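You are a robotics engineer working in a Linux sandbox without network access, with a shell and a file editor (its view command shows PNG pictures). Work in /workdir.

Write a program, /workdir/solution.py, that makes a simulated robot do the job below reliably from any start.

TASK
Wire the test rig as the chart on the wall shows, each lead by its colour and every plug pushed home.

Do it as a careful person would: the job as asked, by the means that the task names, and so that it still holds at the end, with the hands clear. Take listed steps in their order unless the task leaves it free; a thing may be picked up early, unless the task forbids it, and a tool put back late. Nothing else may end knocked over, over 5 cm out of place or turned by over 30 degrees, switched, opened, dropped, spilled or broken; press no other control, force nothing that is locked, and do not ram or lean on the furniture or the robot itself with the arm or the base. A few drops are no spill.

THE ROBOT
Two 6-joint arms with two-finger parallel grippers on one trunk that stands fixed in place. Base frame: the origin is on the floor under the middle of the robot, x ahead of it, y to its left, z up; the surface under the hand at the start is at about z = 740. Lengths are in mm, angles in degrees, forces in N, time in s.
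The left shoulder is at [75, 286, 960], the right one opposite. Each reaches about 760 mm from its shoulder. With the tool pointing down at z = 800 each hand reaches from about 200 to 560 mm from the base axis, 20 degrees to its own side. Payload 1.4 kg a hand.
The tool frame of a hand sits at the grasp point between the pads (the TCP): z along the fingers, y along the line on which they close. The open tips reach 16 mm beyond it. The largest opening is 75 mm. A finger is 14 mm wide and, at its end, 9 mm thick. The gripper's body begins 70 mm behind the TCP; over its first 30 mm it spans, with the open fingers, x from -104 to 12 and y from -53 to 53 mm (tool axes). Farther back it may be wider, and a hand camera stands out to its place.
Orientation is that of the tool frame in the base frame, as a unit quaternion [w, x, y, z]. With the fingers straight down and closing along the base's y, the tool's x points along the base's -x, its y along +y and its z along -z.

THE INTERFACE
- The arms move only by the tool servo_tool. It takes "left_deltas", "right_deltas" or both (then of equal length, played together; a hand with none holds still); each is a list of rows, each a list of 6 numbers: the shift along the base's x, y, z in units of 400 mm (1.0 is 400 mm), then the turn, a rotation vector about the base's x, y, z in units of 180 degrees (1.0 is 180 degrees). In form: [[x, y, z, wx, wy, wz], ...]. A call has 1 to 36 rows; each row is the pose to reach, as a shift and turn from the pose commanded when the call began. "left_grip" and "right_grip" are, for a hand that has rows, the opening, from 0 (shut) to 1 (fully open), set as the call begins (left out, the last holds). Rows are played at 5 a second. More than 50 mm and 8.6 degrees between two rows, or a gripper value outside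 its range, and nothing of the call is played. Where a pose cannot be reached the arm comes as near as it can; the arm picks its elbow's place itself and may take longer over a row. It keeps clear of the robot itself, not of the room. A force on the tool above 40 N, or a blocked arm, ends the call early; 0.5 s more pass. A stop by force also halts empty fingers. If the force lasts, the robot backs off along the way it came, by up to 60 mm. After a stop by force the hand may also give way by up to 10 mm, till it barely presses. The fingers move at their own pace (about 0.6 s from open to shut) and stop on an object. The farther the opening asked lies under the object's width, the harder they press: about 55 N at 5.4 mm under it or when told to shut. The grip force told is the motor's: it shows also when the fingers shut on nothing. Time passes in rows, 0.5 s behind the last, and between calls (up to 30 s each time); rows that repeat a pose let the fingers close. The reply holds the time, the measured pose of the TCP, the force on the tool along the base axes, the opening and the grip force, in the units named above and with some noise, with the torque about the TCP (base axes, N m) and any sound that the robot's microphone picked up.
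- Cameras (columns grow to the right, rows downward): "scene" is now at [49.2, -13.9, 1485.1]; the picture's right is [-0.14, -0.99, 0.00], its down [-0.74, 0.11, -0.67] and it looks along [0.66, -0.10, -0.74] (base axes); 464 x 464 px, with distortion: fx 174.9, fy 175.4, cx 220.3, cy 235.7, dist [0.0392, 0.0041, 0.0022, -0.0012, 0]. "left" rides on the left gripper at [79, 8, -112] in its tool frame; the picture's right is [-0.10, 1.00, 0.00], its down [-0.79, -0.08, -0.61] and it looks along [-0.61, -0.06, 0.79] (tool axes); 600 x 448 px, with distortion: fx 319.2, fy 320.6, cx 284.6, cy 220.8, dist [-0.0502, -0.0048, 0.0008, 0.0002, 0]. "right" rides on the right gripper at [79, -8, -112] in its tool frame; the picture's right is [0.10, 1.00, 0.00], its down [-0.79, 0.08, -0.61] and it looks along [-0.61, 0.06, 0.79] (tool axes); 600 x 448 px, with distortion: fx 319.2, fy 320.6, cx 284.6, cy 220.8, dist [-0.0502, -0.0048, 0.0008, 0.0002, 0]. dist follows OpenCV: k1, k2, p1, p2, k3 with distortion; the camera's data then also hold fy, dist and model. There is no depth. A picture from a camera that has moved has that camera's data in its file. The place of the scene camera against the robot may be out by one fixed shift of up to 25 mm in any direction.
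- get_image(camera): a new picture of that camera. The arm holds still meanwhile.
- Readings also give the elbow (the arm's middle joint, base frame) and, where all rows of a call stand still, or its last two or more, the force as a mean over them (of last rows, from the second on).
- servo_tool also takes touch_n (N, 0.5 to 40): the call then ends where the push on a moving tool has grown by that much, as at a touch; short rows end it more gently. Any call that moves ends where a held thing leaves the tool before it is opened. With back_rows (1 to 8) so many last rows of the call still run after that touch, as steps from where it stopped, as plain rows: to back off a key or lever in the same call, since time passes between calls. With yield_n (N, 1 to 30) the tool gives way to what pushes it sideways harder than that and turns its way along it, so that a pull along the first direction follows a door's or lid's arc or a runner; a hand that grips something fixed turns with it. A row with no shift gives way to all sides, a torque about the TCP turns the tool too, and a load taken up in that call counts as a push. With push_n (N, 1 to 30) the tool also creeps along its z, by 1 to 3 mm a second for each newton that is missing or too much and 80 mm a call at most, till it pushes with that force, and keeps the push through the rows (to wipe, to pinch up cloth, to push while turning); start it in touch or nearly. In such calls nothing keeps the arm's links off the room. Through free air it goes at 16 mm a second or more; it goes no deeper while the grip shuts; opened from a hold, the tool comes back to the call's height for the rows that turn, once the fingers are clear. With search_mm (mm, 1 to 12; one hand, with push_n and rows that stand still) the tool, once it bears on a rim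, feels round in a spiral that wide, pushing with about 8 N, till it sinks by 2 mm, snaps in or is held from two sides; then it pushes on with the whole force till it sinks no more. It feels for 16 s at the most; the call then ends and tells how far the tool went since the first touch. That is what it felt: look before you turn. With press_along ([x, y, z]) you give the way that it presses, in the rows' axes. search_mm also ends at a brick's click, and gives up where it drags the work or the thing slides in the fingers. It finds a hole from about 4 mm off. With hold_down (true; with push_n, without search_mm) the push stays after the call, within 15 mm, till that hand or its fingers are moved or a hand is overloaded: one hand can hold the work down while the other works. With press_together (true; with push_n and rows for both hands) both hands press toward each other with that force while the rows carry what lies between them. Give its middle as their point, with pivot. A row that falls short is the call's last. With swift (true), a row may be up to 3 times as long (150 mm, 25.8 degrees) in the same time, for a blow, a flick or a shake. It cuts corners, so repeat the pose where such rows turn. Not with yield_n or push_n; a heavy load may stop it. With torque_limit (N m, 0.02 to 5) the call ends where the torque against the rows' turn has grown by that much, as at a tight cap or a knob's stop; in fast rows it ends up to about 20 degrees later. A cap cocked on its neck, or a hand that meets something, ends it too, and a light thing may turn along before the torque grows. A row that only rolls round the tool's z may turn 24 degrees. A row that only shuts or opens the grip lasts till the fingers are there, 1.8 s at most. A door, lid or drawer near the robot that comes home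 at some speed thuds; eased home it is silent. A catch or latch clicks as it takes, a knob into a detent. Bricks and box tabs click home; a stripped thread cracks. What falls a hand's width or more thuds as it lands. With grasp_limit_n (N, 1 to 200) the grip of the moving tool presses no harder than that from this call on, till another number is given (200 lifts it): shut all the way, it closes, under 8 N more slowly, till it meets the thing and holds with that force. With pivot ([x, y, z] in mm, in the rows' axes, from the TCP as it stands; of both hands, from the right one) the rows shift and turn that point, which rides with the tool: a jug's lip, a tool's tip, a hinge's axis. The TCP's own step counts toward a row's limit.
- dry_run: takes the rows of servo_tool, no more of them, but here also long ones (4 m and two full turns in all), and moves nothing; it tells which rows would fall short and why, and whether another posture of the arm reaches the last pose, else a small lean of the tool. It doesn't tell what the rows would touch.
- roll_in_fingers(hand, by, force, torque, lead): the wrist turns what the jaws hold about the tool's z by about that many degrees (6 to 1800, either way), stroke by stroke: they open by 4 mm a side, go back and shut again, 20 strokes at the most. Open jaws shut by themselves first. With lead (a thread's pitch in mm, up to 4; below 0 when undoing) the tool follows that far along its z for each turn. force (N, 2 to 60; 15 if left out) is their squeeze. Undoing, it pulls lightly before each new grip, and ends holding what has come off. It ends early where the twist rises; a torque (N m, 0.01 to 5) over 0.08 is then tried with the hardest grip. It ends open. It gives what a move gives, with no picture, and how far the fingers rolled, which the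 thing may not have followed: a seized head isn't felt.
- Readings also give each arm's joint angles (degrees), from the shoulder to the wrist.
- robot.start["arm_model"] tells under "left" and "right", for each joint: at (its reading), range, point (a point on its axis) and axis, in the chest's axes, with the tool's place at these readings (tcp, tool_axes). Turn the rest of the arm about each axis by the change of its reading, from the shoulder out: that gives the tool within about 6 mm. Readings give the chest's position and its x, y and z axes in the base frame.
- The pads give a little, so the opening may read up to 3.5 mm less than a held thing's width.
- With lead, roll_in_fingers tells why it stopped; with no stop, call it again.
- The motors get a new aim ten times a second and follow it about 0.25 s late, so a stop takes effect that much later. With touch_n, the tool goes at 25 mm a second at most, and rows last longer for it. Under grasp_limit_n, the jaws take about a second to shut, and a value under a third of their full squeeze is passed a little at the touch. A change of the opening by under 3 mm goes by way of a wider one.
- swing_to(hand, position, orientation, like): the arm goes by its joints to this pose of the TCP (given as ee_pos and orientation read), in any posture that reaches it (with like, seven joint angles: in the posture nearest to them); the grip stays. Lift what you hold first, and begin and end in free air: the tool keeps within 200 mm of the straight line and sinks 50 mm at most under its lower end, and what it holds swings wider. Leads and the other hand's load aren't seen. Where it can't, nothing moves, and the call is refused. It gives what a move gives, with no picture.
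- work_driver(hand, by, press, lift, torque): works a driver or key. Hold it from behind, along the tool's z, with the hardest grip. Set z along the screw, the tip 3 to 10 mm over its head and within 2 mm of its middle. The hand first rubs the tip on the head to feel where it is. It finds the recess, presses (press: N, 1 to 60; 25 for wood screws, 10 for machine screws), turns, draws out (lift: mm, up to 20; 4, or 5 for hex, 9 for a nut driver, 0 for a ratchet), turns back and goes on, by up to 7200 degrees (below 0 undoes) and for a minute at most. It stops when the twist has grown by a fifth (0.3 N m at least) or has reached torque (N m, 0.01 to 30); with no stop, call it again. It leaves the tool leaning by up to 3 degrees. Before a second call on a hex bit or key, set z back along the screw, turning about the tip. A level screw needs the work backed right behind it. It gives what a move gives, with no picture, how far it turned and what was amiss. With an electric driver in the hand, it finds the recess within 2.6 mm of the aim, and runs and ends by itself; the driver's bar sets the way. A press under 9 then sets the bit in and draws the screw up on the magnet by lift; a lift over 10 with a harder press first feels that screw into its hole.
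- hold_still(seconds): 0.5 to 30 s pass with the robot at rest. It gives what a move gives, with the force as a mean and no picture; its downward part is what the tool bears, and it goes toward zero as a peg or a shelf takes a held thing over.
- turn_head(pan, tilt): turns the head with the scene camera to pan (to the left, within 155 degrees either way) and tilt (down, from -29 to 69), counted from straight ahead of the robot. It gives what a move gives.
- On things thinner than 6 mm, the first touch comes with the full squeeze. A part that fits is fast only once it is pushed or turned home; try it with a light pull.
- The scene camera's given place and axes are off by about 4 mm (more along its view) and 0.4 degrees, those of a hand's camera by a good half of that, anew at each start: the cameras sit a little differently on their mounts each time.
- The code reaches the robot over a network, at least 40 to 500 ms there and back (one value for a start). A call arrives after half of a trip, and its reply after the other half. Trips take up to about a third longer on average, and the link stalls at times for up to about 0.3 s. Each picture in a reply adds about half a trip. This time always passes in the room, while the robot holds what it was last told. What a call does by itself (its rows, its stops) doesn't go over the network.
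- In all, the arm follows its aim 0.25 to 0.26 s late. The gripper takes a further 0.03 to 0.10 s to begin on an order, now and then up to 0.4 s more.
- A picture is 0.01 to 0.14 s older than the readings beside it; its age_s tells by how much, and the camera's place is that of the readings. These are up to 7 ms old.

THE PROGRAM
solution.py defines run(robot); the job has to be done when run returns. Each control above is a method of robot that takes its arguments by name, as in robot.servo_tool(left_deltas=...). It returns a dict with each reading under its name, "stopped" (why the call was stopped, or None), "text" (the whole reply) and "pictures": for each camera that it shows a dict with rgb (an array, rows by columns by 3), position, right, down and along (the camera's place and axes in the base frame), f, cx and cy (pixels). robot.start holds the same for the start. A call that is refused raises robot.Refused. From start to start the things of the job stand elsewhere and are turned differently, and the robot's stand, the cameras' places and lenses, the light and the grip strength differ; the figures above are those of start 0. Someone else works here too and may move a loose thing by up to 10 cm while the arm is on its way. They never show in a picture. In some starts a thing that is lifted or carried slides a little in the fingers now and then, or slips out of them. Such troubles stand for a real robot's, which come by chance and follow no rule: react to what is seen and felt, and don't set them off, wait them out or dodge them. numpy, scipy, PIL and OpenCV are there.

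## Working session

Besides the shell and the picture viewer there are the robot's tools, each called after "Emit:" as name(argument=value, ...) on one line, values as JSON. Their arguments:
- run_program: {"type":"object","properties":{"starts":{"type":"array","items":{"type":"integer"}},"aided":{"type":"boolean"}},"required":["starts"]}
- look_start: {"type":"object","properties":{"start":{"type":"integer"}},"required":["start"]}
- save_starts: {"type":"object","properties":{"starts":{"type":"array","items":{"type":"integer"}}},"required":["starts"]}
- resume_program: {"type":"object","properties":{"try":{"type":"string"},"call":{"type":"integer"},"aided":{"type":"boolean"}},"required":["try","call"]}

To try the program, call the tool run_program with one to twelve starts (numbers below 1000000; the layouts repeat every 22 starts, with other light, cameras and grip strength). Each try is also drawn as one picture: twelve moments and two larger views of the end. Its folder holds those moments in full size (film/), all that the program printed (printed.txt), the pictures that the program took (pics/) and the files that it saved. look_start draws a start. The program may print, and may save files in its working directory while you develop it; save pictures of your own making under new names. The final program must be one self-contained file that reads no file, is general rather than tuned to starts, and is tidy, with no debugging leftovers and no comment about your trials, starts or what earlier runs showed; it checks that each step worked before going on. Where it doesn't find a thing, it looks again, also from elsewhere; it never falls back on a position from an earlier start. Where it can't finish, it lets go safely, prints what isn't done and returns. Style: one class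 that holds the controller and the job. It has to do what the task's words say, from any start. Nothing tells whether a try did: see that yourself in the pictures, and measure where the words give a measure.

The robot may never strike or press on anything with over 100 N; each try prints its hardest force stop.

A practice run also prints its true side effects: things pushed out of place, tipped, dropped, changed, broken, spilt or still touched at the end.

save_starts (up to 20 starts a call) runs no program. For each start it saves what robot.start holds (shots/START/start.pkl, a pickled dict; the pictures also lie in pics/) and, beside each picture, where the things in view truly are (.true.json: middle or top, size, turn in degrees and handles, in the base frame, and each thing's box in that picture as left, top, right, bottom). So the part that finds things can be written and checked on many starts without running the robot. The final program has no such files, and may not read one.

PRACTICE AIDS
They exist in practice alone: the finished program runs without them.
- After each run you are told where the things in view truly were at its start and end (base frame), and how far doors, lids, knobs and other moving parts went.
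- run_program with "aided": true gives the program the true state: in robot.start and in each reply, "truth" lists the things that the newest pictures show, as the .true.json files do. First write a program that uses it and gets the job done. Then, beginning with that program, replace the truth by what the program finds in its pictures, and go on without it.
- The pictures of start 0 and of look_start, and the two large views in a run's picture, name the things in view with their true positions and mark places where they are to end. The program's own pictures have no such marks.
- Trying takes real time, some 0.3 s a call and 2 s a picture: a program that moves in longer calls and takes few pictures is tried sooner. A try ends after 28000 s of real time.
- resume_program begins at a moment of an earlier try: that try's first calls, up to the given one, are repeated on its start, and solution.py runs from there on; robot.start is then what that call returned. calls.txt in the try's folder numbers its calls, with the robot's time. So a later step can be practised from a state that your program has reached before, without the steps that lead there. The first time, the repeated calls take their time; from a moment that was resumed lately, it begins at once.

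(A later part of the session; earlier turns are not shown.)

```bash
cd /workdir && wc -l part1.py part2.py dev.py main_dev.py && cat mk.sh && cat main_dev.py && cat dev.py && ls runs | tail -5
```

```text
  1005 part1.py
   827 part2.py
    42 dev.py
     7 main_dev.py
  1881 total
#!/bin/bash
cd /workdir && cat part1.py part2.py dev.py main_dev.py > solution.py && python -c "import ast;ast.parse(open('solution.py').read())" && echo built
def run(robot):
    global _LOG; _LOG=open('log.txt','w')
    globals()['MOST_TRIES']=6
    rec=Rec(robot); w=RigWiring(rec)
    try: w.run()
    except Exception: _tb.print_exc(); print(_tb.format_exc())
    finally: rec.save(); _pk.dump(w.__dict__.get('snaps'),open('snaps.pkl','wb')); print('clock',w.reply['clock'],'calls',rec.n,'pics',rec.pics,'real',round(_time.time()-_T0))


# ---- dev harness
import pickle as _pk, time as _time, traceback as _tb
class Rec:
    def __init__(s,robot): s._r=robot; s.start=robot.start; s.Refused=robot.Refused; s.log=[]; s.n=0; s.pics=0; s.last={}; s.keep('start',{},robot.start)
    def keep(s,n,k,r):
        r=dict(r); r['pictures']={c:dict(p,rgb=cv2.imencode('.png',np.ascontiguousarray(p['rgb']))[1].tobytes()) for c,p in r.get('pictures',{}).items()}
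        s.log.append((n,k,r))
    def __getattr__(s,n):
        f=getattr(s._r,n)
        def g(**k):
            r=f(**k); s.n+=1; s.pics+=n=='get_image'; s.keep(n,k,r); s.last=r
            if n=='servo_tool' and 'short' in r['text']: _print('   !!',[l for l in r['text'].split('\n') if 'short' in l],file=_LOG)
            return r
        return g
    def save(s):
        for i in range(0,len(s.log),150): _pk.dump(s.log[i:i+150],open(f'rec{i//150:02d}.pkl','wb'))
def f1(v,n=1): return '['+' '.join(f'{x:.{n}f}' for x in np.ravel(v))+']'
_LOG=None; _print=print
def _note(self,*a): _print(f'{getattr(self.robot,"n",0):4d}/{getattr(self.robot,"pics",0)-1:3d}',*a,file=_LOG,flush=True)
def print(*a,**k):
    if _LOG: _print('##',*a,file=_LOG,flush=True)
    _print(*a,**k)
def _truth(self,colour,socket):
    T=[t for t in getattr(self.robot,'last',{}).get('truth',[]) if t['name']==colour+' plug']
    if not T: return ''
    t=min(T,key=lambda t:np.linalg.norm(carry(self.base(),t['centre'])-(-13,socket[1],0)))
    return 'T'+f1(t['centre'],0)+f" {t['yaw']} {t['tilt']}"
def _snap(self):
    return _pk.dumps({k:v for k,v in self.__dict__.items() if k not in('robot','reply','rig_edges','hand_points','snaps','mat_view')})
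def _mark(self,colour,socket):
    self.note('=====',colour,socket[0],'clock',self.reply['clock'],'real',round(_time.time()-_T0))
    global _MARKS; _MARKS-=1
    if _MARKS<0: raise Trouble('dev limit')
_look=RigWiring.look
def _look2(self,arm):
    if hasattr(self.robot,'keep'): self.__dict__.setdefault('snaps',[]).append((self.robot.pics,_snap(self)))
    return _look(self,arm)
RigWiring.note=_note; RigWiring.truth=_truth; RigWiring.mark=_mark; RigWiring.look=_look2
def upgrade(w): pass
_T0=_time.time(); _MARKS=26
033_start72
033_start73
033_start74
033_start75
033_start84
```

```bash
cd /workdir && cat part1.py
```

```text
"""Wire the test rig as its wall chart shows.

All planning is done in the rig's frame: the origin is the middle socket of
the hub, x points into the rig, y to the left and z up (mm and degrees).
The hand cameras measure the rig, the plugs and the fingers by fitting edge
models, and these fits keep a model of the arms' reading errors up to date.
"""
import itertools
from collections import Counter
from types import SimpleNamespace

import cv2
import numpy as np
from scipy.spatial.transform import Rotation

SIDE = {"left": 1, "right": -1}

# The rig, from left to right as on the chart: name, y and kind of each socket.
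PORTS = [("POWER", 120.0, "barrel"), ("A", 80.0, "square"), ("B", 40.0, "square"),
         ("C", 0.0, "square"), ("D", -40.0, "square"), ("USB", -80.0, "usb"),
         ("SOUND", -120.0, "jack")]
DEVICES = [("BATTERY", 372.0, "barrel"), ("JOYSTICK", 290.3, "square"),
           ("SONAR", 208.5, "square"), ("SERVO", -208.5, "square"),
           ("CAMERA", -290.3, "usb"), ("SPEAKER", -372.0, "jack")]
HUB_FACE = (147.4, -33.4, 31.7)       # half width, lower edge, upper edge
DEVICE_FACE = (34.4, -34.7, 32.1)
RIG_DEPTH = 69.8
RAIL_EDGE = (-6.0, 410.0, -38.0)      # the front edge of the plate under the boxes: x, half length, z
MAT_Z = -43.0
WALL_X = 85.0

# Plugs. A plug's frame sits in the middle of its body, with x toward the tip.
KINDS = {"square": SimpleNamespace(hole=(12.4, 8.9), tip=13.0, width=17.0, round=False),
         "usb": SimpleNamespace(hole=(12.8, 5.3), tip=9.0, width=17.0, round=False),
         "barrel": SimpleNamespace(hole=(6.1, 6.1), tip=10.0, width=13.0, round=True),
         "jack": SimpleNamespace(hole=(4.1, 4.1), tip=14.0, width=13.0, round=True)}
HALF_LENGTH = 13.0
HALF_HEIGHT = 6.5
SLEEVE = 10.0
REST_Z = MAT_Z + HALF_HEIGHT          # the middle of a lying plug
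LEAD_Z = MAT_Z + 2.5                  # the middle of a lying lead
LEAD_OPENING = 24.0
HEMMED = 0.05                         # a plug with more of other leads around it cannot be gripped alone
LEAD_REACH = 340.0                    # about as far as a loose plug lies from its mate
CAUGHT = 2.8                          # a tip that goes this deep has found its socket
HOME_GAP = 1.4                        # a plug that seems to stand out more is pushed once more
MOST_GAP = 2.3                        # and after that, it may seem to stand out this much
MOST_TRIES = 8                        # for each socket

# Colours as log(red / green) and log(blue / green), counted from the mat's.
TINTS = {"red": (1.6, -0.07), "yellow": (0.45, -1.8), "green": (-0.55, -0.39),
         "blue": (-0.54, 1.04), "purple": (0.72, 1.15), "white": (0.18, 0.17)}

# The chart on the wall: its middle, and from there (y, z) its pins and the ends of its lines.
CHART = np.array([WALL_X, 0.0, 230.0])
CHART_PINS = np.array([(218.3, 120.2), (-218.3, 120.2), (-218.3, -120.2), (218.3, -120.2)])
CHART_PORTS = [(162.3 - 54.1 * i, 16.0) for i in range(len(PORTS))]
CHART_DEVICES = [(185.3 - 74.1 * i, -57.0) for i in range(len(DEVICES))]

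# The outline of a finger in the tool frame, y counted from its inner face.
FINGER_BACK = [(6.0, 2.9, 13.2), (6.7, 7.6, -14.8), (7.5, 19.4, -44.8)]
FINGER_FRONT = [(-6.0, 0.0, 12.8), (-23.5, 0.7, -4.6), (-45.0, 2.6, -25.2)]
FINGER_END = [(6.0, 0.7, 14.7), (6.0, 1.8, 14.7)]
FINGER_CORNERS = [(6.0, 0.0, 14.7), (-9.0, 0.0, 16.5)]
FINGERTIP = np.array([0.0, 0.0, 14.0])
FULL_OPENING = 75.0

# A hand's shut fingers, body, camera and wrist, each by its cross-sections (z, from x, to x, half width).
HAND_SHAPE = [[(15, -6, 6, 3), (-12, -30, 7, 12), (-32, -51, 7, 20), (-50, -94, 8, 25), (-70, -100, 10, 22)],
              [(-65, -70, -16, 54), (-115, -70, -16, 54)],
              [(-106, 60, 88, 15), (-126, -20, 102, 15)],
              [(-100, -35, 15, 30), (-190, -35, 35, 35)]]
HAND_BOX = list(itertools.product((-104, 12), (-53, 53), (-70, -100)))
STAND = (167.0, 824.0, 36.0)          # the beam of the robot's stand (base frame): front, middle z, half height
TRAVEL_Z = 60.0

# The arms: the joints that move and their stiffness (N m / rad). Then, in degrees: how far
# a command has to lead each to overcome its friction, half its play, and how far it droops
# unread for each metre of the lever on which the hand's weight acts.
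JOINTS = [0, 1, 3, 4, 5, 6]
STIFFNESS = np.array([80.0, 80.0, 80.0, 10.0, 10.0, 10.0])
ELBOW, WRIST_YAW = 2, 4
FRICTION = np.array([0.24, 0.65, 0.5, 0.25, 0.38, 0.25])
PLAY = np.array([0.15, 0.01, 0.01, 0.04, 0.05, 0.04])
DROOP = np.array([0.0, 1.2, 0.0, 3.0, 10.0, 1.0])
HAND_MIDDLE = np.array([-10.0, 0.0, -100.0])
FLEX = 0.05                           # the share of a joint's strain that its reading misses


class Trouble(Exception):
    """A step did not work out."""


def pose(shift=(0, 0, 0), turn=(0, 0, 0)):
    """The 4x4 pose with this position and rotation vector."""
    result = np.eye(4)
    result[:3, :3] = Rotation.from_rotvec(np.asarray(turn, float), degrees=True).as_matrix()
    result[:3, 3] = shift
    return result


def tool_pose(position, yaw=0.0, lean=0.0):
    """A hand that points down, leans its fingers ahead and is turned by yaw."""
    return pose(position, (0, 0, yaw)) @ pose(turn=(0, 180 - lean, 0))


def difference(to, start):
    """The shift and rotation vector that lead from one pose to another."""
    turn = Rotation.from_matrix(to[:3, :3] @ start[:3, :3].T).as_rotvec(degrees=True)
    return np.r_[to[:3, 3] - start[:3, 3], turn]


def carry(frame, points):
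    """Points given in a frame, expressed in that frame's parent."""
    return np.asarray(points, float) @ frame[:3, :3].T + frame[:3, 3]


def rigid(axes, position):
    """The pose nearest to these slightly noisy axes (columns)."""
    left, _, right = np.linalg.svd(axes)
    result = pose(position)
    result[:3, :3] = left @ right
    return result


def edge(start, end, count, bright=(0, 0, 0)):
    """Samples of a straight edge: point, step to the next, and the brighter side if known."""
    step = (np.asarray(end, float) - start) / count
    points = start + np.outer(np.arange(count) + 0.5, step)
    return np.hstack([points, np.tile(np.r_[step, bright], (count, 1))])


def ramp(value, low, high):
    """0 at low and beyond, 1 at high and beyond."""
    return np.clip((value - low) / (high - low), 0.0, 1.0)


def heading(frame):
    """The direction of a frame's x axis, seen from above."""
    return np.degrees(np.arctan2(frame[1, 0], frame[0, 0]))


def lean_of(tool):
    """How far a hand that faces the rig leans its fingers ahead."""
    return np.degrees(np.arctan2(tool[0, 2], -tool[2, 2]))


inverse = np.linalg.inv


class RigWiring:
    """The controller and the job."""

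    def __init__(self, robot):
        self.robot = robot
        self.reply = robot.start
        # The robot's base in the rig's frame (x, y, z, yaw), then for each arm the
        # lasting and the passing part of its joints' reading errors.
        self.state = np.zeros(28)
        self.doubt = np.diag(np.r_[[25.0, 25.0, 6.0, 3.0],
                                   np.tile([1.5, 1.5, 1.5, 2.0, 2.0, 2.5] + [0.25] * 6, 2)] ** 2)
        self.arms = {hand: self.make_arm(hand, 4 + 12 * i) for i, hand in enumerate(SIDE)}
        self.rig_edges = self.make_rig_edges()
        self.hand_points = self.make_hand_points()
        self.busy = None          # the arm that is not parked
        self.leads = {}           # colour: its device and its port, as the chart shows
        self.mat_view = None      # the latest picture of the mat from above
        self.loose = {}           # colour: its plugs as last seen on the mat
        self.plugged = {}         # socket: the colour of the plug in it
        self.latched = set()      # the sockets whose plugs were heard to snap home
        self.seated = {}          # socket whose plug is home: the gap at which it no longer would be
        self.snapped = False      # whether the plug in the hand was heard to snap home
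        self.popped = False       # whether a plug was heard to come out
        self.failures = Counter()

    # ------------------------------------------------------------ kinematics

    def make_arm(self, hand, first):
        start = self.robot.start
        model = start["arm_model"][hand]
        chest = rigid(np.array(start["chest axes"], float).T, start["chest position"])
        axes = np.array(model["axis"], float)[JOINTS] @ chest[:3, :3].T
        at = np.array(model["at"], float)[JOINTS]
        arm = SimpleNamespace(
            hand=hand, at=at, q=at, link=at, aim=at, seen_at=at,
            limits=np.array(model["range"], float)[JOINTS].T,
            points=carry(chest, np.array(model["point"])[JOINTS]),
            axes=axes / np.linalg.norm(axes, axis=1, keepdims=True),
            tool=chest @ rigid(np.array(model["tool_axes"], float).T, model["tcp"]),
            lasting=slice(first, first + 6), passing=slice(first + 6, first + 12),
            leads=np.outer((-1, 1), FRICTION + PLAY), adrift=False,
            opening=start[hand + "_grip_width"], held=None)
        arm.command = arm.tool
        arm.told_mount = inverse(self.read_tool(hand)) @ self.read_camera(start["pictures"][hand])
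        arm.mount = arm.told_mount
        return arm

    def read_tool(self, hand):
        w, x, y, z = self.reply[hand + "_orientation"]
        return rigid(Rotation.from_quat([x, y, z, w]).as_matrix(), self.reply[hand + "_ee_pos"])

    @staticmethod
    def read_camera(picture):
        axes = np.array([picture["right"], picture["down"], picture["along"]], float).T
        return rigid(axes, picture["position"])

    @staticmethod
    def forward(arm, q):
        """The tool's pose in the base frame, and its change per degree of each joint."""
        turns = Rotation.from_rotvec(arm.axes * (q - arm.at)[:, None], degrees=True).as_matrix()
        turn, shift, axes, points = np.eye(3), np.zeros(3), [], []
        for step, axis, point in zip(turns, arm.axes, arm.points):
            axes.append(turn @ axis)
            points.append(turn @ point + shift)
            shift = shift + turn @ (point - step @ point)
            turn = turn @ step
        tool = np.eye(4)
        tool[:3, :3], tool[:3, 3] = turn, shift
        tool = tool @ arm.tool
        sweep = np.radians(np.cross(axes, tool[:3, 3] - np.array(points)))
        return tool, np.vstack([sweep.T, np.transpose(axes)])

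    def solve(self, arm, goal, q, margin=0.0, mm_per_degree=3.0):
        """Joint angles near q for a pose in the base frame, and by how much they miss it."""
        weight = np.repeat([1.0, mm_per_degree], 3)
        low, high = arm.limits[0] + margin, arm.limits[1] - margin
        for _ in range(30):
            tool, jacobian = self.forward(arm, q)
            miss = difference(goal, tool) * weight
            if np.linalg.norm(miss) < 0.02:
                break
            jacobian = jacobian * weight[:, None]
            step = np.linalg.solve(jacobian.T @ jacobian + 0.02 * np.eye(6), jacobian.T @ miss)
            q = np.clip(q + step * min(1.0, 20.0 / np.abs(step).max()), low, high)
        return q, np.linalg.norm(miss)

    def base(self):
        return pose(self.state[:3], (0, 0, self.state[3]))

    def offset(self, arm, q):
        """How far the joints truly are from their readings in this posture."""
        tool, jacobian = self.forward(arm, q)
        lever = np.degrees(jacobian[2]) + np.cross(jacobian[3:].T, tool[:3, :3] @ HAND_MIDDLE)[:, 2]
        return self.state[arm.lasting] + self.state[arm.passing] - DROOP * lever / 1000

    def angles(self, arm):
        """Where the joints truly are."""
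        return arm.link + self.offset(arm, arm.q) - FLEX * (arm.aim - arm.q)

    def tool(self, arm):
        """Where the tool truly is, in the rig's frame."""
        return self.base() @ self.forward(arm, self.angles(arm))[0]

    def posture(self, arm, goal, margin=4.0):
        """The joint readings at which the tool is truly at the goal; None if out of reach."""
        goal = inverse(self.base()) @ goal
        dx, dy = goal[:2, 3] - arm.points[0, :2]
        bearing = np.degrees(np.arctan2(dy, dx))
        yaw = np.degrees(np.arctan2(-goal[0, 1], goal[1, 1]))
        twist = (yaw - bearing + 180) % 360 - 180
        guess = np.array([bearing * arm.axes[0, 2], 30, 100, 30, 90,
                          np.clip(twist, -110, 110) * SIDE[arm.hand]])
        q, miss = self.solve(arm, goal, guess, margin)
        return q - self.offset(arm, q) if miss < 0.5 else None

    def sensitivity(self, arm):
        """How the tool's true pose depends on the state."""
        base = self.base()
        tool, jacobian = self.forward(arm, self.angles(arm))
        result = np.zeros((6, len(self.state)))
        result[:3, :3] = np.eye(3)
        result[:3, 3] = np.radians(np.cross([0, 0, 1], base[:3, :3] @ tool[:3, 3]))
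        result[5, 3] = 1.0
        jacobian = np.kron(np.eye(2), base[:3, :3]) @ jacobian
        result[:, arm.lasting] = result[:, arm.passing] = jacobian
        return result

    def age_errors(self, arm):
        """The passing errors fade as the arm moves on from where they were measured."""
        keep = np.ones(len(self.state))
        keep[arm.passing] = 0.9 * np.exp(-np.linalg.norm(arm.q - arm.seen_at) / 60.0)
        self.state *= keep
        self.doubt = self.doubt * np.outer(keep, keep) + np.diag(0.25 ** 2 * (1 - keep ** 2))
        arm.seen_at = arm.q

    def learn(self, sensitivity, change, doubt_after):
        """Take a measured correction of some function of the state into the state."""
        before = sensitivity @ self.doubt @ sensitivity.T
        gain = self.doubt @ sensitivity.T @ inverse(before)
        self.state += gain @ change
        self.doubt -= gain @ (before - doubt_after) @ gain.T
        self.doubt = (self.doubt + self.doubt.T) / 2

    # ---------------------------------------------------------------- motion

    def play(self, arm, aims, opening=None):
        """Command a series of joint angles, one row each."""
        if arm.adrift:
            self.regain(arm)
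        poses, last = [], arm.aim
        for aim in aims:
            aim = self.off_stand(arm, aim, arm.opening if opening is None else opening)
            span = difference(self.forward(arm, aim)[0], self.forward(arm, last)[0])
            count = int(max(np.linalg.norm(span[:3]) / 44, np.linalg.norm(span[3:]) / 7.5)) + 1
            poses += [self.forward(arm, last + (aim - last) * (i + 1) / count)[0]
                      for i in range(count)]
            last = aim
        for first in range(0, len(poses), 36):
            part = poses[first:first + 36]
            rows = [(difference(p, arm.command) / np.repeat([400.0, 180.0], 3)).tolist()
                    for p in part]
            call = {arm.hand + "_deltas": rows}
            if opening is not None and first == 0:
                call[arm.hand + "_grip"] = opening / FULL_OPENING
            self.take_reply(arm, self.robot.servo_tool(**call))
< truncated lines 316-748 >
...camera(picture)))
            if score > 0.3:
                self.state[:4] = difference(inverse(rig) @ self.base(), np.eye(4))[[0, 1, 2, 5]]
                return
        raise Trouble("the rig was not found")

    def spot_sockets(self, view):
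        """The hub's sockets as a row of dark spots: their places in the rig and their pixels."""
        grey = view.soft.mean(2)
        dark = 1 - grey / cv2.morphologyEx(grey, cv2.MORPH_CLOSE, np.ones((21, 21), np.uint8))
        _, labels, sizes, spots = cv2.connectedComponentsWithStats(((dark > 0.25) * view.free).astype(np.uint8))
        depth = np.bincount(labels.ravel(), dark.ravel()) / sizes[:, 4]
        solid = sizes[:, 4] / (sizes[:, 2] * sizes[:, 3])
        at = self.on_plane(view, spots, 0, 0.0)[:, 1:]
        keep = (solid > 0.5) & (sizes[:, 4] > 3) & (sizes[:, 4] < 400) & (np.abs(at) < (220, 90)).all(1)
        spots, at, worth = spots[keep], at[keep], (depth * solid)[keep]
        ys = np.array([y for _, y, _ in PORTS])
        best = (0.0, [], [])
        for a, d in itertools.permutations(at, 2):
            if 96 < a[0] - d[0] < 144 and abs(a[1] - d[1]) < 30:
                row = d + np.outer((ys - ys[4]) / (ys[1] - ys[4]), a - d)
                gaps = np.linalg.norm(row[:, None] - at, axis=2)
                hit, nearest = gaps.min(1) < 2.5 + np.abs(ys - 20) / 40, gaps.argmin(1)
                if hit.sum() >= 6 and worth[nearest[hit]].sum() > best[0]:
                    best = (worth[nearest[hit]].sum(), np.outer(ys[hit], (0, 1, 0)), spots[nearest[hit]])
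        return best[1:]

    def find_rig_from_hand(self, arm, view):
        """A wide search for the rig in a hand's picture, for an arm whose errors are unknown."""
        sockets, spots = self.spot_sockets(view)
        if len(spots) == 0:
            return False
        before = self.state.copy()
        for _ in range(4):
            tool, sensitivity = self.tool(arm), self.sensitivity(arm)

            def sockets_at(change):
                moved = pose(tool[:3, 3] + change[:3], change[3:]) @ pose(-tool[:3, 3]) @ tool
                return self.project(view, carry(inverse(moved @ arm.mount), sockets)).ravel()

            now = sockets_at(np.zeros(6))
            jacobian = np.transpose([sockets_at(0.1 * step) - now for step in np.eye(6)]) * 10 @ sensitivity
            miss = spots.ravel() - now + jacobian @ (self.state - before)
            spread = jacobian @ self.doubt @ jacobian.T + 0.25 * np.eye(len(now))
            self.state = before + self.doubt @ jacobian.T @ np.linalg.solve(spread, miss)
        view.camera = self.tool(arm) @ arm.mount
        if self.track_rig(arm, view, (3, 5, 6, 4, 3, 2, 2)):
            return True
        self.state = before
        return False

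    def track_rig(self, arm, view, reaches=(6, 4, 2, 2), socket=None, sideways=False):
        """Measure the rig in a hand's picture and correct the model of the arm by it.

        A socket that is in plain view anchors the fit. Seen sideways, the boxes'
        rounded upper edges mislead, so the rail's edge stands in for them.
        """
        clear = SimpleNamespace(**vars(view))
        clear.free = view.free.copy()
        plugs = [(self.home(taken), taken[2]) for taken in self.plugged]
        if arm.held:
            plugs.append((self.tool(arm) @ arm.held.place, arm.held.kind))
        for place, kind in plugs:
            self.fill(clear.free, self.pixels(view, carry(place, self.plug_bounds(kind))), 0)
        edges = self.rig_edges[(self.rig_edges[:, 0] < 30) | (view.camera[2, 3] > 100)]
        if sideways:
            x, y, z = RAIL_EDGE
            edges = np.vstack([edges[edges[:, 2] < 30], edge((x, -y, z), (x, y, z), 200, (1, 0, 0))])
        start = np.zeros(6)
        if socket:
            start[1:3] = self.spot_hole(clear, socket)
            edges = np.vstack([edges] + [self.hole_edges(socket)] * 3)
        place, sensitivity = inverse(view.camera), self.sensitivity(arm)
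        fit = self.fit(clear, place, lambda _: edges, place @ pose(self.tool(arm)[:3, 3]),
                       sensitivity @ self.doubt @ sensitivity.T, reaches, start=start)
        view.rig, view.start = fit, start  # dev
        if fit.matched < 100 or fit.share < 0.45:
            return False
        self.learn(sensitivity, -fit.change, fit.doubt)
        view.camera = self.tool(arm) @ arm.mount
        return True

    def spot_hole(self, view, socket):
        """How far (y, z) from its expected place the dark hole of a socket is seen."""
        edges = self.hole_edges(socket)
        shifts = np.array(list(itertools.product([0.0], *[np.arange(-5, 5.1, 0.25)] * 2)))
        sides = [self.pixels(view, shifts[:, None] + edges[:, :3] + out * edges[:, 6:]) for out in (-0.5, 0.4)]
        inside, outside = (self.sample(view.soft, side).mean(2) for side in sides)
        free = self.sample(view.free, sides[0]) * self.sample(view.free, sides[1])
        score = (np.clip(outside - inside, -0.15, 0.15) * free).mean(1)
        return shifts[np.argmax(score - 0.0008 * (shifts ** 2).sum(1)), 1:]

    def calibrate_mount(self, arm, view):
        """Find how the camera sits on its hand, from the outline of the open fingers."""
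        edges = []
        for sign in (1, -1):
            for line, outward, count in ((FINGER_BACK, (0, sign, 0), 12), (FINGER_END, (0, 0, 1), 4),
                                         (FINGER_FRONT, (0, -sign, 0), 8)):
                line = (np.array(line) + (0, arm.opening / 2, 0)) * (1, sign, 1)
                edges += [edge(a, b, count, outward) for a, b in zip(line, line[1:])]
        view.free[:] = 1
        fit = self.fit(view, inverse(arm.told_mount), lambda _: np.vstack(edges), np.eye(4),
                       np.diag(np.repeat([3.0, 0.25], 3) ** 2), (14, 10, 6, 3, 2), 0.5)
        if fit.share > 0.7:
            arm.mount = inverse(fit.place)
        return fit.share > 0.7

    # ----------------------------------------------------- finding the plugs

    @staticmethod
    def home(socket, gap=0.0):
        """The pose of a plug in this socket, or drawn out of it by gap."""
        return pose((-HALF_LENGTH - gap, socket[1], 0))

    @staticmethod
    def section(kind, grow=0.0):
        """The corners (y, z) of the cross-section of a plug's body."""
        if KINDS[kind].round:
            angles = np.radians(np.arange(0, 360, 15))
            return (HALF_HEIGHT + grow) * np.c_[np.cos(angles), np.sin(angles)]
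        half = np.array([KINDS[kind].width / 2, HALF_HEIGHT]) + grow - 0.4
        return half * [(1, -1), (1, 1), (-1, 1), (-1, -1)]

    def plug_body(self, kind, grow=0.0):
        return np.array([(sign * (HALF_LENGTH + grow), y, z)
                         for sign in (1, -1) for y, z in self.section(kind, grow)])

    @staticmethod
    def plug_sleeve(grow=0.0):
        angles = np.radians(np.arange(0, 360, 30))
        return np.array([(x, (r + grow) * np.cos(a), (r + grow) * np.sin(a)) for a in angles
                         for x, r in ((-HALF_LENGTH, 4.0), (-HALF_LENGTH - SLEEVE - grow, 2.6))])

    def plug_bounds(self, kind):
        return np.vstack([self.plug_body(kind, 1.5), self.plug_sleeve(1.5)])

    def plug_edges(self, view, kind, place):
        """The edges of a plug's body that a camera sees when the plug has this pose."""
        eye, corners, length = inverse(place)[:3, 3], self.section(kind), HALF_LENGTH - 0.25
        following = np.roll(corners, -1, 0)
        outward = (following - corners)[:, ::-1] * (1, -1)
        facing = ((eye[1:] - corners) * outward).sum(1) > 4 * np.linalg.norm(outward, axis=1)
        smooth, edges = KINDS[kind].round, []
        for i, (a, b) in enumerate(zip(corners, following)):
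            if (facing[i] != facing[i - 1]) or (facing[i] and not smooth):
                edges.append(edge((1 - length, *a), (length - 1, *a), 8))
            inset = 0.0 if smooth else 0.08 * (b - a)
            for x in (length, -length):
                if facing[i] or eye[0] / x > 1:
                    edges.append(edge((x, *(a + inset)), (x, *(b - inset)), 1 if smooth else 8))
        edges = np.vstack(edges or [np.zeros((0, 9))])
        if eye[0] > 0:
            return edges
        sleeve = cv2.convexHull(self.project(view, carry(place, self.plug_sleeve(0.7))).astype(np.float32))
        pixels = self.project(view, carry(place, edges[:, :3])).tolist()
        return edges[[cv2.pointPolygonTest(sleeve, pixel, False) < 0 for pixel in pixels]]

    def match_plug(self, view, likeness, kind, places, slack):
        """Which of these poses (camera's frame), shifted across the view, fits a colour's patch."""
        best = (-1.0, None)
        padded = cv2.copyMakeBorder(likeness, *[300] * 4, cv2.BORDER_CONSTANT)
        for place in places:
            scale = view.lens[0, 0] / place[2, 3]
            tail = [(x - HALF_LENGTH - SLEEVE, y, z) for x, y, z in itertools.product((0, -5), (-2, 2), (-2, 2))]
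            tip = list(itertools.product((HALF_LENGTH, HALF_LENGTH + 9), (-6, 6), (-3, 3)))
            shapes = [self.project(view, carry(place, points)) + 300 for points in (
                self.plug_body(kind), self.plug_sleeve(), tail, self.plug_body(kind, 4.0),
                self.plug_sleeve(4.0), tip)]
            low = np.vstack(shapes).min(0).astype(int)
            size = np.vstack(shapes).max(0).astype(int) - low + 2
            masks = [np.zeros(size[::-1], np.float32) for _ in shapes]
            for mask, shape in zip(masks, shapes):
                self.fill(mask, shape - low)
            body, sleeve, tail, around, around_sleeve, tip = masks
            inside = np.maximum.reduce([body, sleeve, tail])
            outside = np.maximum(around, around_sleeve) * (1 - inside) * (1 - tip)
            stem = inside - body
            template = (body / body.sum() * 0.8 + stem / max(stem.sum(), 1) * 0.2 - outside / outside.sum())
            room = int(slack * scale) + 1
            (left, top), (right, bottom) = low - room, low + size + room
            if min(left, top) < 0 or right > padded.shape[1] or bottom > padded.shape[0]:
                continue
            scores = cv2.matchTemplate(padded[top:bottom, left:right], template, cv2.TM_CCORR)
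            _, score, _, at = cv2.minMaxLoc(scores)
            if score > best[0]:
                best = (score, pose(np.r_[(np.array(at) - room) / scale, 0]) @ place)
        return best

    def lying_plug(self, view, likeness, kind, point, yaws, spread):
        """The plug on the mat with one of these yaws, about spread from this point, if any."""
        places = [inverse(view.camera) @ pose(point, (0, 0, yaw)) for yaw in yaws]
        score, place = self.match_plug(view, likeness, kind, places, 6.0 + spread)
        if score < 0.5:
            return None
        place, eye, doubt = view.camera @ place, view.camera[:3, 3], np.array([spread, spread, 2.0])
        ray = (place[:3, 3] - eye) / doubt
        place[:3, 3] = eye + ray * doubt * ((point - eye) / doubt @ ray) / (ray @ ray)
        plug = self.trace_plug(view, kind, place, np.diag(np.r_[doubt, 1.0, 1.0, 6.0] ** 2), (4, 3, 2, 2))
        plug.score = score + 0.3 * plug.share
        return plug

    def trace_plug(self, view, kind, place, doubt, reaches):
        """Refine the pose of a lying plug by its edges."""
        place = inverse(view.camera) @ place
        fit = self.fit(view, place, lambda p: self.plug_edges(view, kind, p), place, doubt, reaches)
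        place = view.camera @ fit.place
        return SimpleNamespace(place=pose(place[:3, 3], (0, 0, heading(place))),
                               doubt=fit.doubt, share=fit.share)

    def follow_plug(self, view, colour, kind, plug):
        """Measure a lying plug again from nearer by. None if it is no longer there."""
        doubt = plug.doubt + np.diag(np.array([0.7, 0.7, 0.7, 0.5, 0.5, 1.0]) ** 2)
        tries = [self.trace_plug(view, kind, plug.place @ pose(shift), doubt, (5, 4, 3, 2, 2))
                 for shift in ((0, 0, 0), (0, 2, 0), (0, -2, 0), (0, 0, 2), (0, 0, -2))]
        best = max(tries, key=lambda found: found.share - 0.05 * np.linalg.norm(
            found.place[:3, 3] - plug.place[:3, 3]))
        return best if best.share > 0.4 and self.cover(view, colour, kind, best.place) > 0.3 else None

    def cover(self, view, colour, kind, place):
        """How much of what is in view of a plug's body with this pose has this colour."""
        body = np.zeros_like(view.free)
        self.fill(body, self.pixels(view, carry(place, self.plug_body(kind, -0.7))))
        body = (body * view.free) > 0
        return self.likeness(view, colour)[body].mean() if body.sum() > 20 else 0.0

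    def trail(self, view, likeness, place):
        """How clearly a lead goes on from the back of a lying plug, from 0 to 1."""
        radius, angle = np.meshgrid(np.arange(18.0, 40, 3), np.radians(np.arange(-40, 41, 3)))
        fan = np.dstack([-HALF_LENGTH - radius * np.cos(angle), radius * np.sin(angle), np.full_like(angle, -3.0)])
        return self.sample(likeness, self.pixels(view, carry(place, fan))).max(0).mean()

    def spot_plugs(self, view, colour, kind):
        """The plugs of one colour that lie on the mat in this picture, best first."""
        likeness = self.likeness(view, colour).copy()
        for socket in self.plugged:
            self.fill(likeness, self.pixels(view, carry(self.home(socket), self.plug_bounds(socket[2]))), 0)
        thick = cv2.distanceTransform((likeness > 0.5).astype(np.uint8), cv2.DIST_L2, 5)
        rows, columns = np.nonzero((thick > 2) & (thick >= cv2.dilate(thick, np.ones((9, 9), np.uint8))))
        if len(rows) == 0:
            return []
        points = self.on_plane(view, np.c_[columns, rows], 2, REST_Z)
        radius = thick[rows, columns] * carry(inverse(view.camera), points)[:, 2] / view.lens[0, 0]
        on_mat = (points[:, 0] < -14) & (points[:, 0] > -480) & (np.abs(points[:, 1]) < 530)
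        found, tried = [], []
        for i in np.argsort(-radius):
            if not (on_mat[i] and 4.0 < radius[i] < 14) or len(tried) > 5 \
                    or any(np.linalg.norm(points[i] - other) < 12 for other in tried):
                continue
            tried.append(points[i])
            plug = self.lying_plug(view, likeness, kind, points[i], range(0, 360, 12), 5.0)
            if plug and (self.trail(view, likeness, plug.place @ pose(turn=(0, 0, 180)))
                         > self.trail(view, likeness, plug.place) + 0.3):
                yaws = heading(plug.place) + np.arange(168, 193, 6)
                plug = self.lying_plug(view, likeness, kind, points[i], yaws, 5.0) or plug
            if plug and all(np.linalg.norm(plug.place[:3, 3] - other.place[:3, 3]) > 12 for other in found):
                plug.hemmed = self.crowding(view, colour, plug.place, -16, 12, KINDS[kind].width / 2 + 8)
                found.append(plug)
        return sorted(found, key=lambda plug: -plug.score)
```

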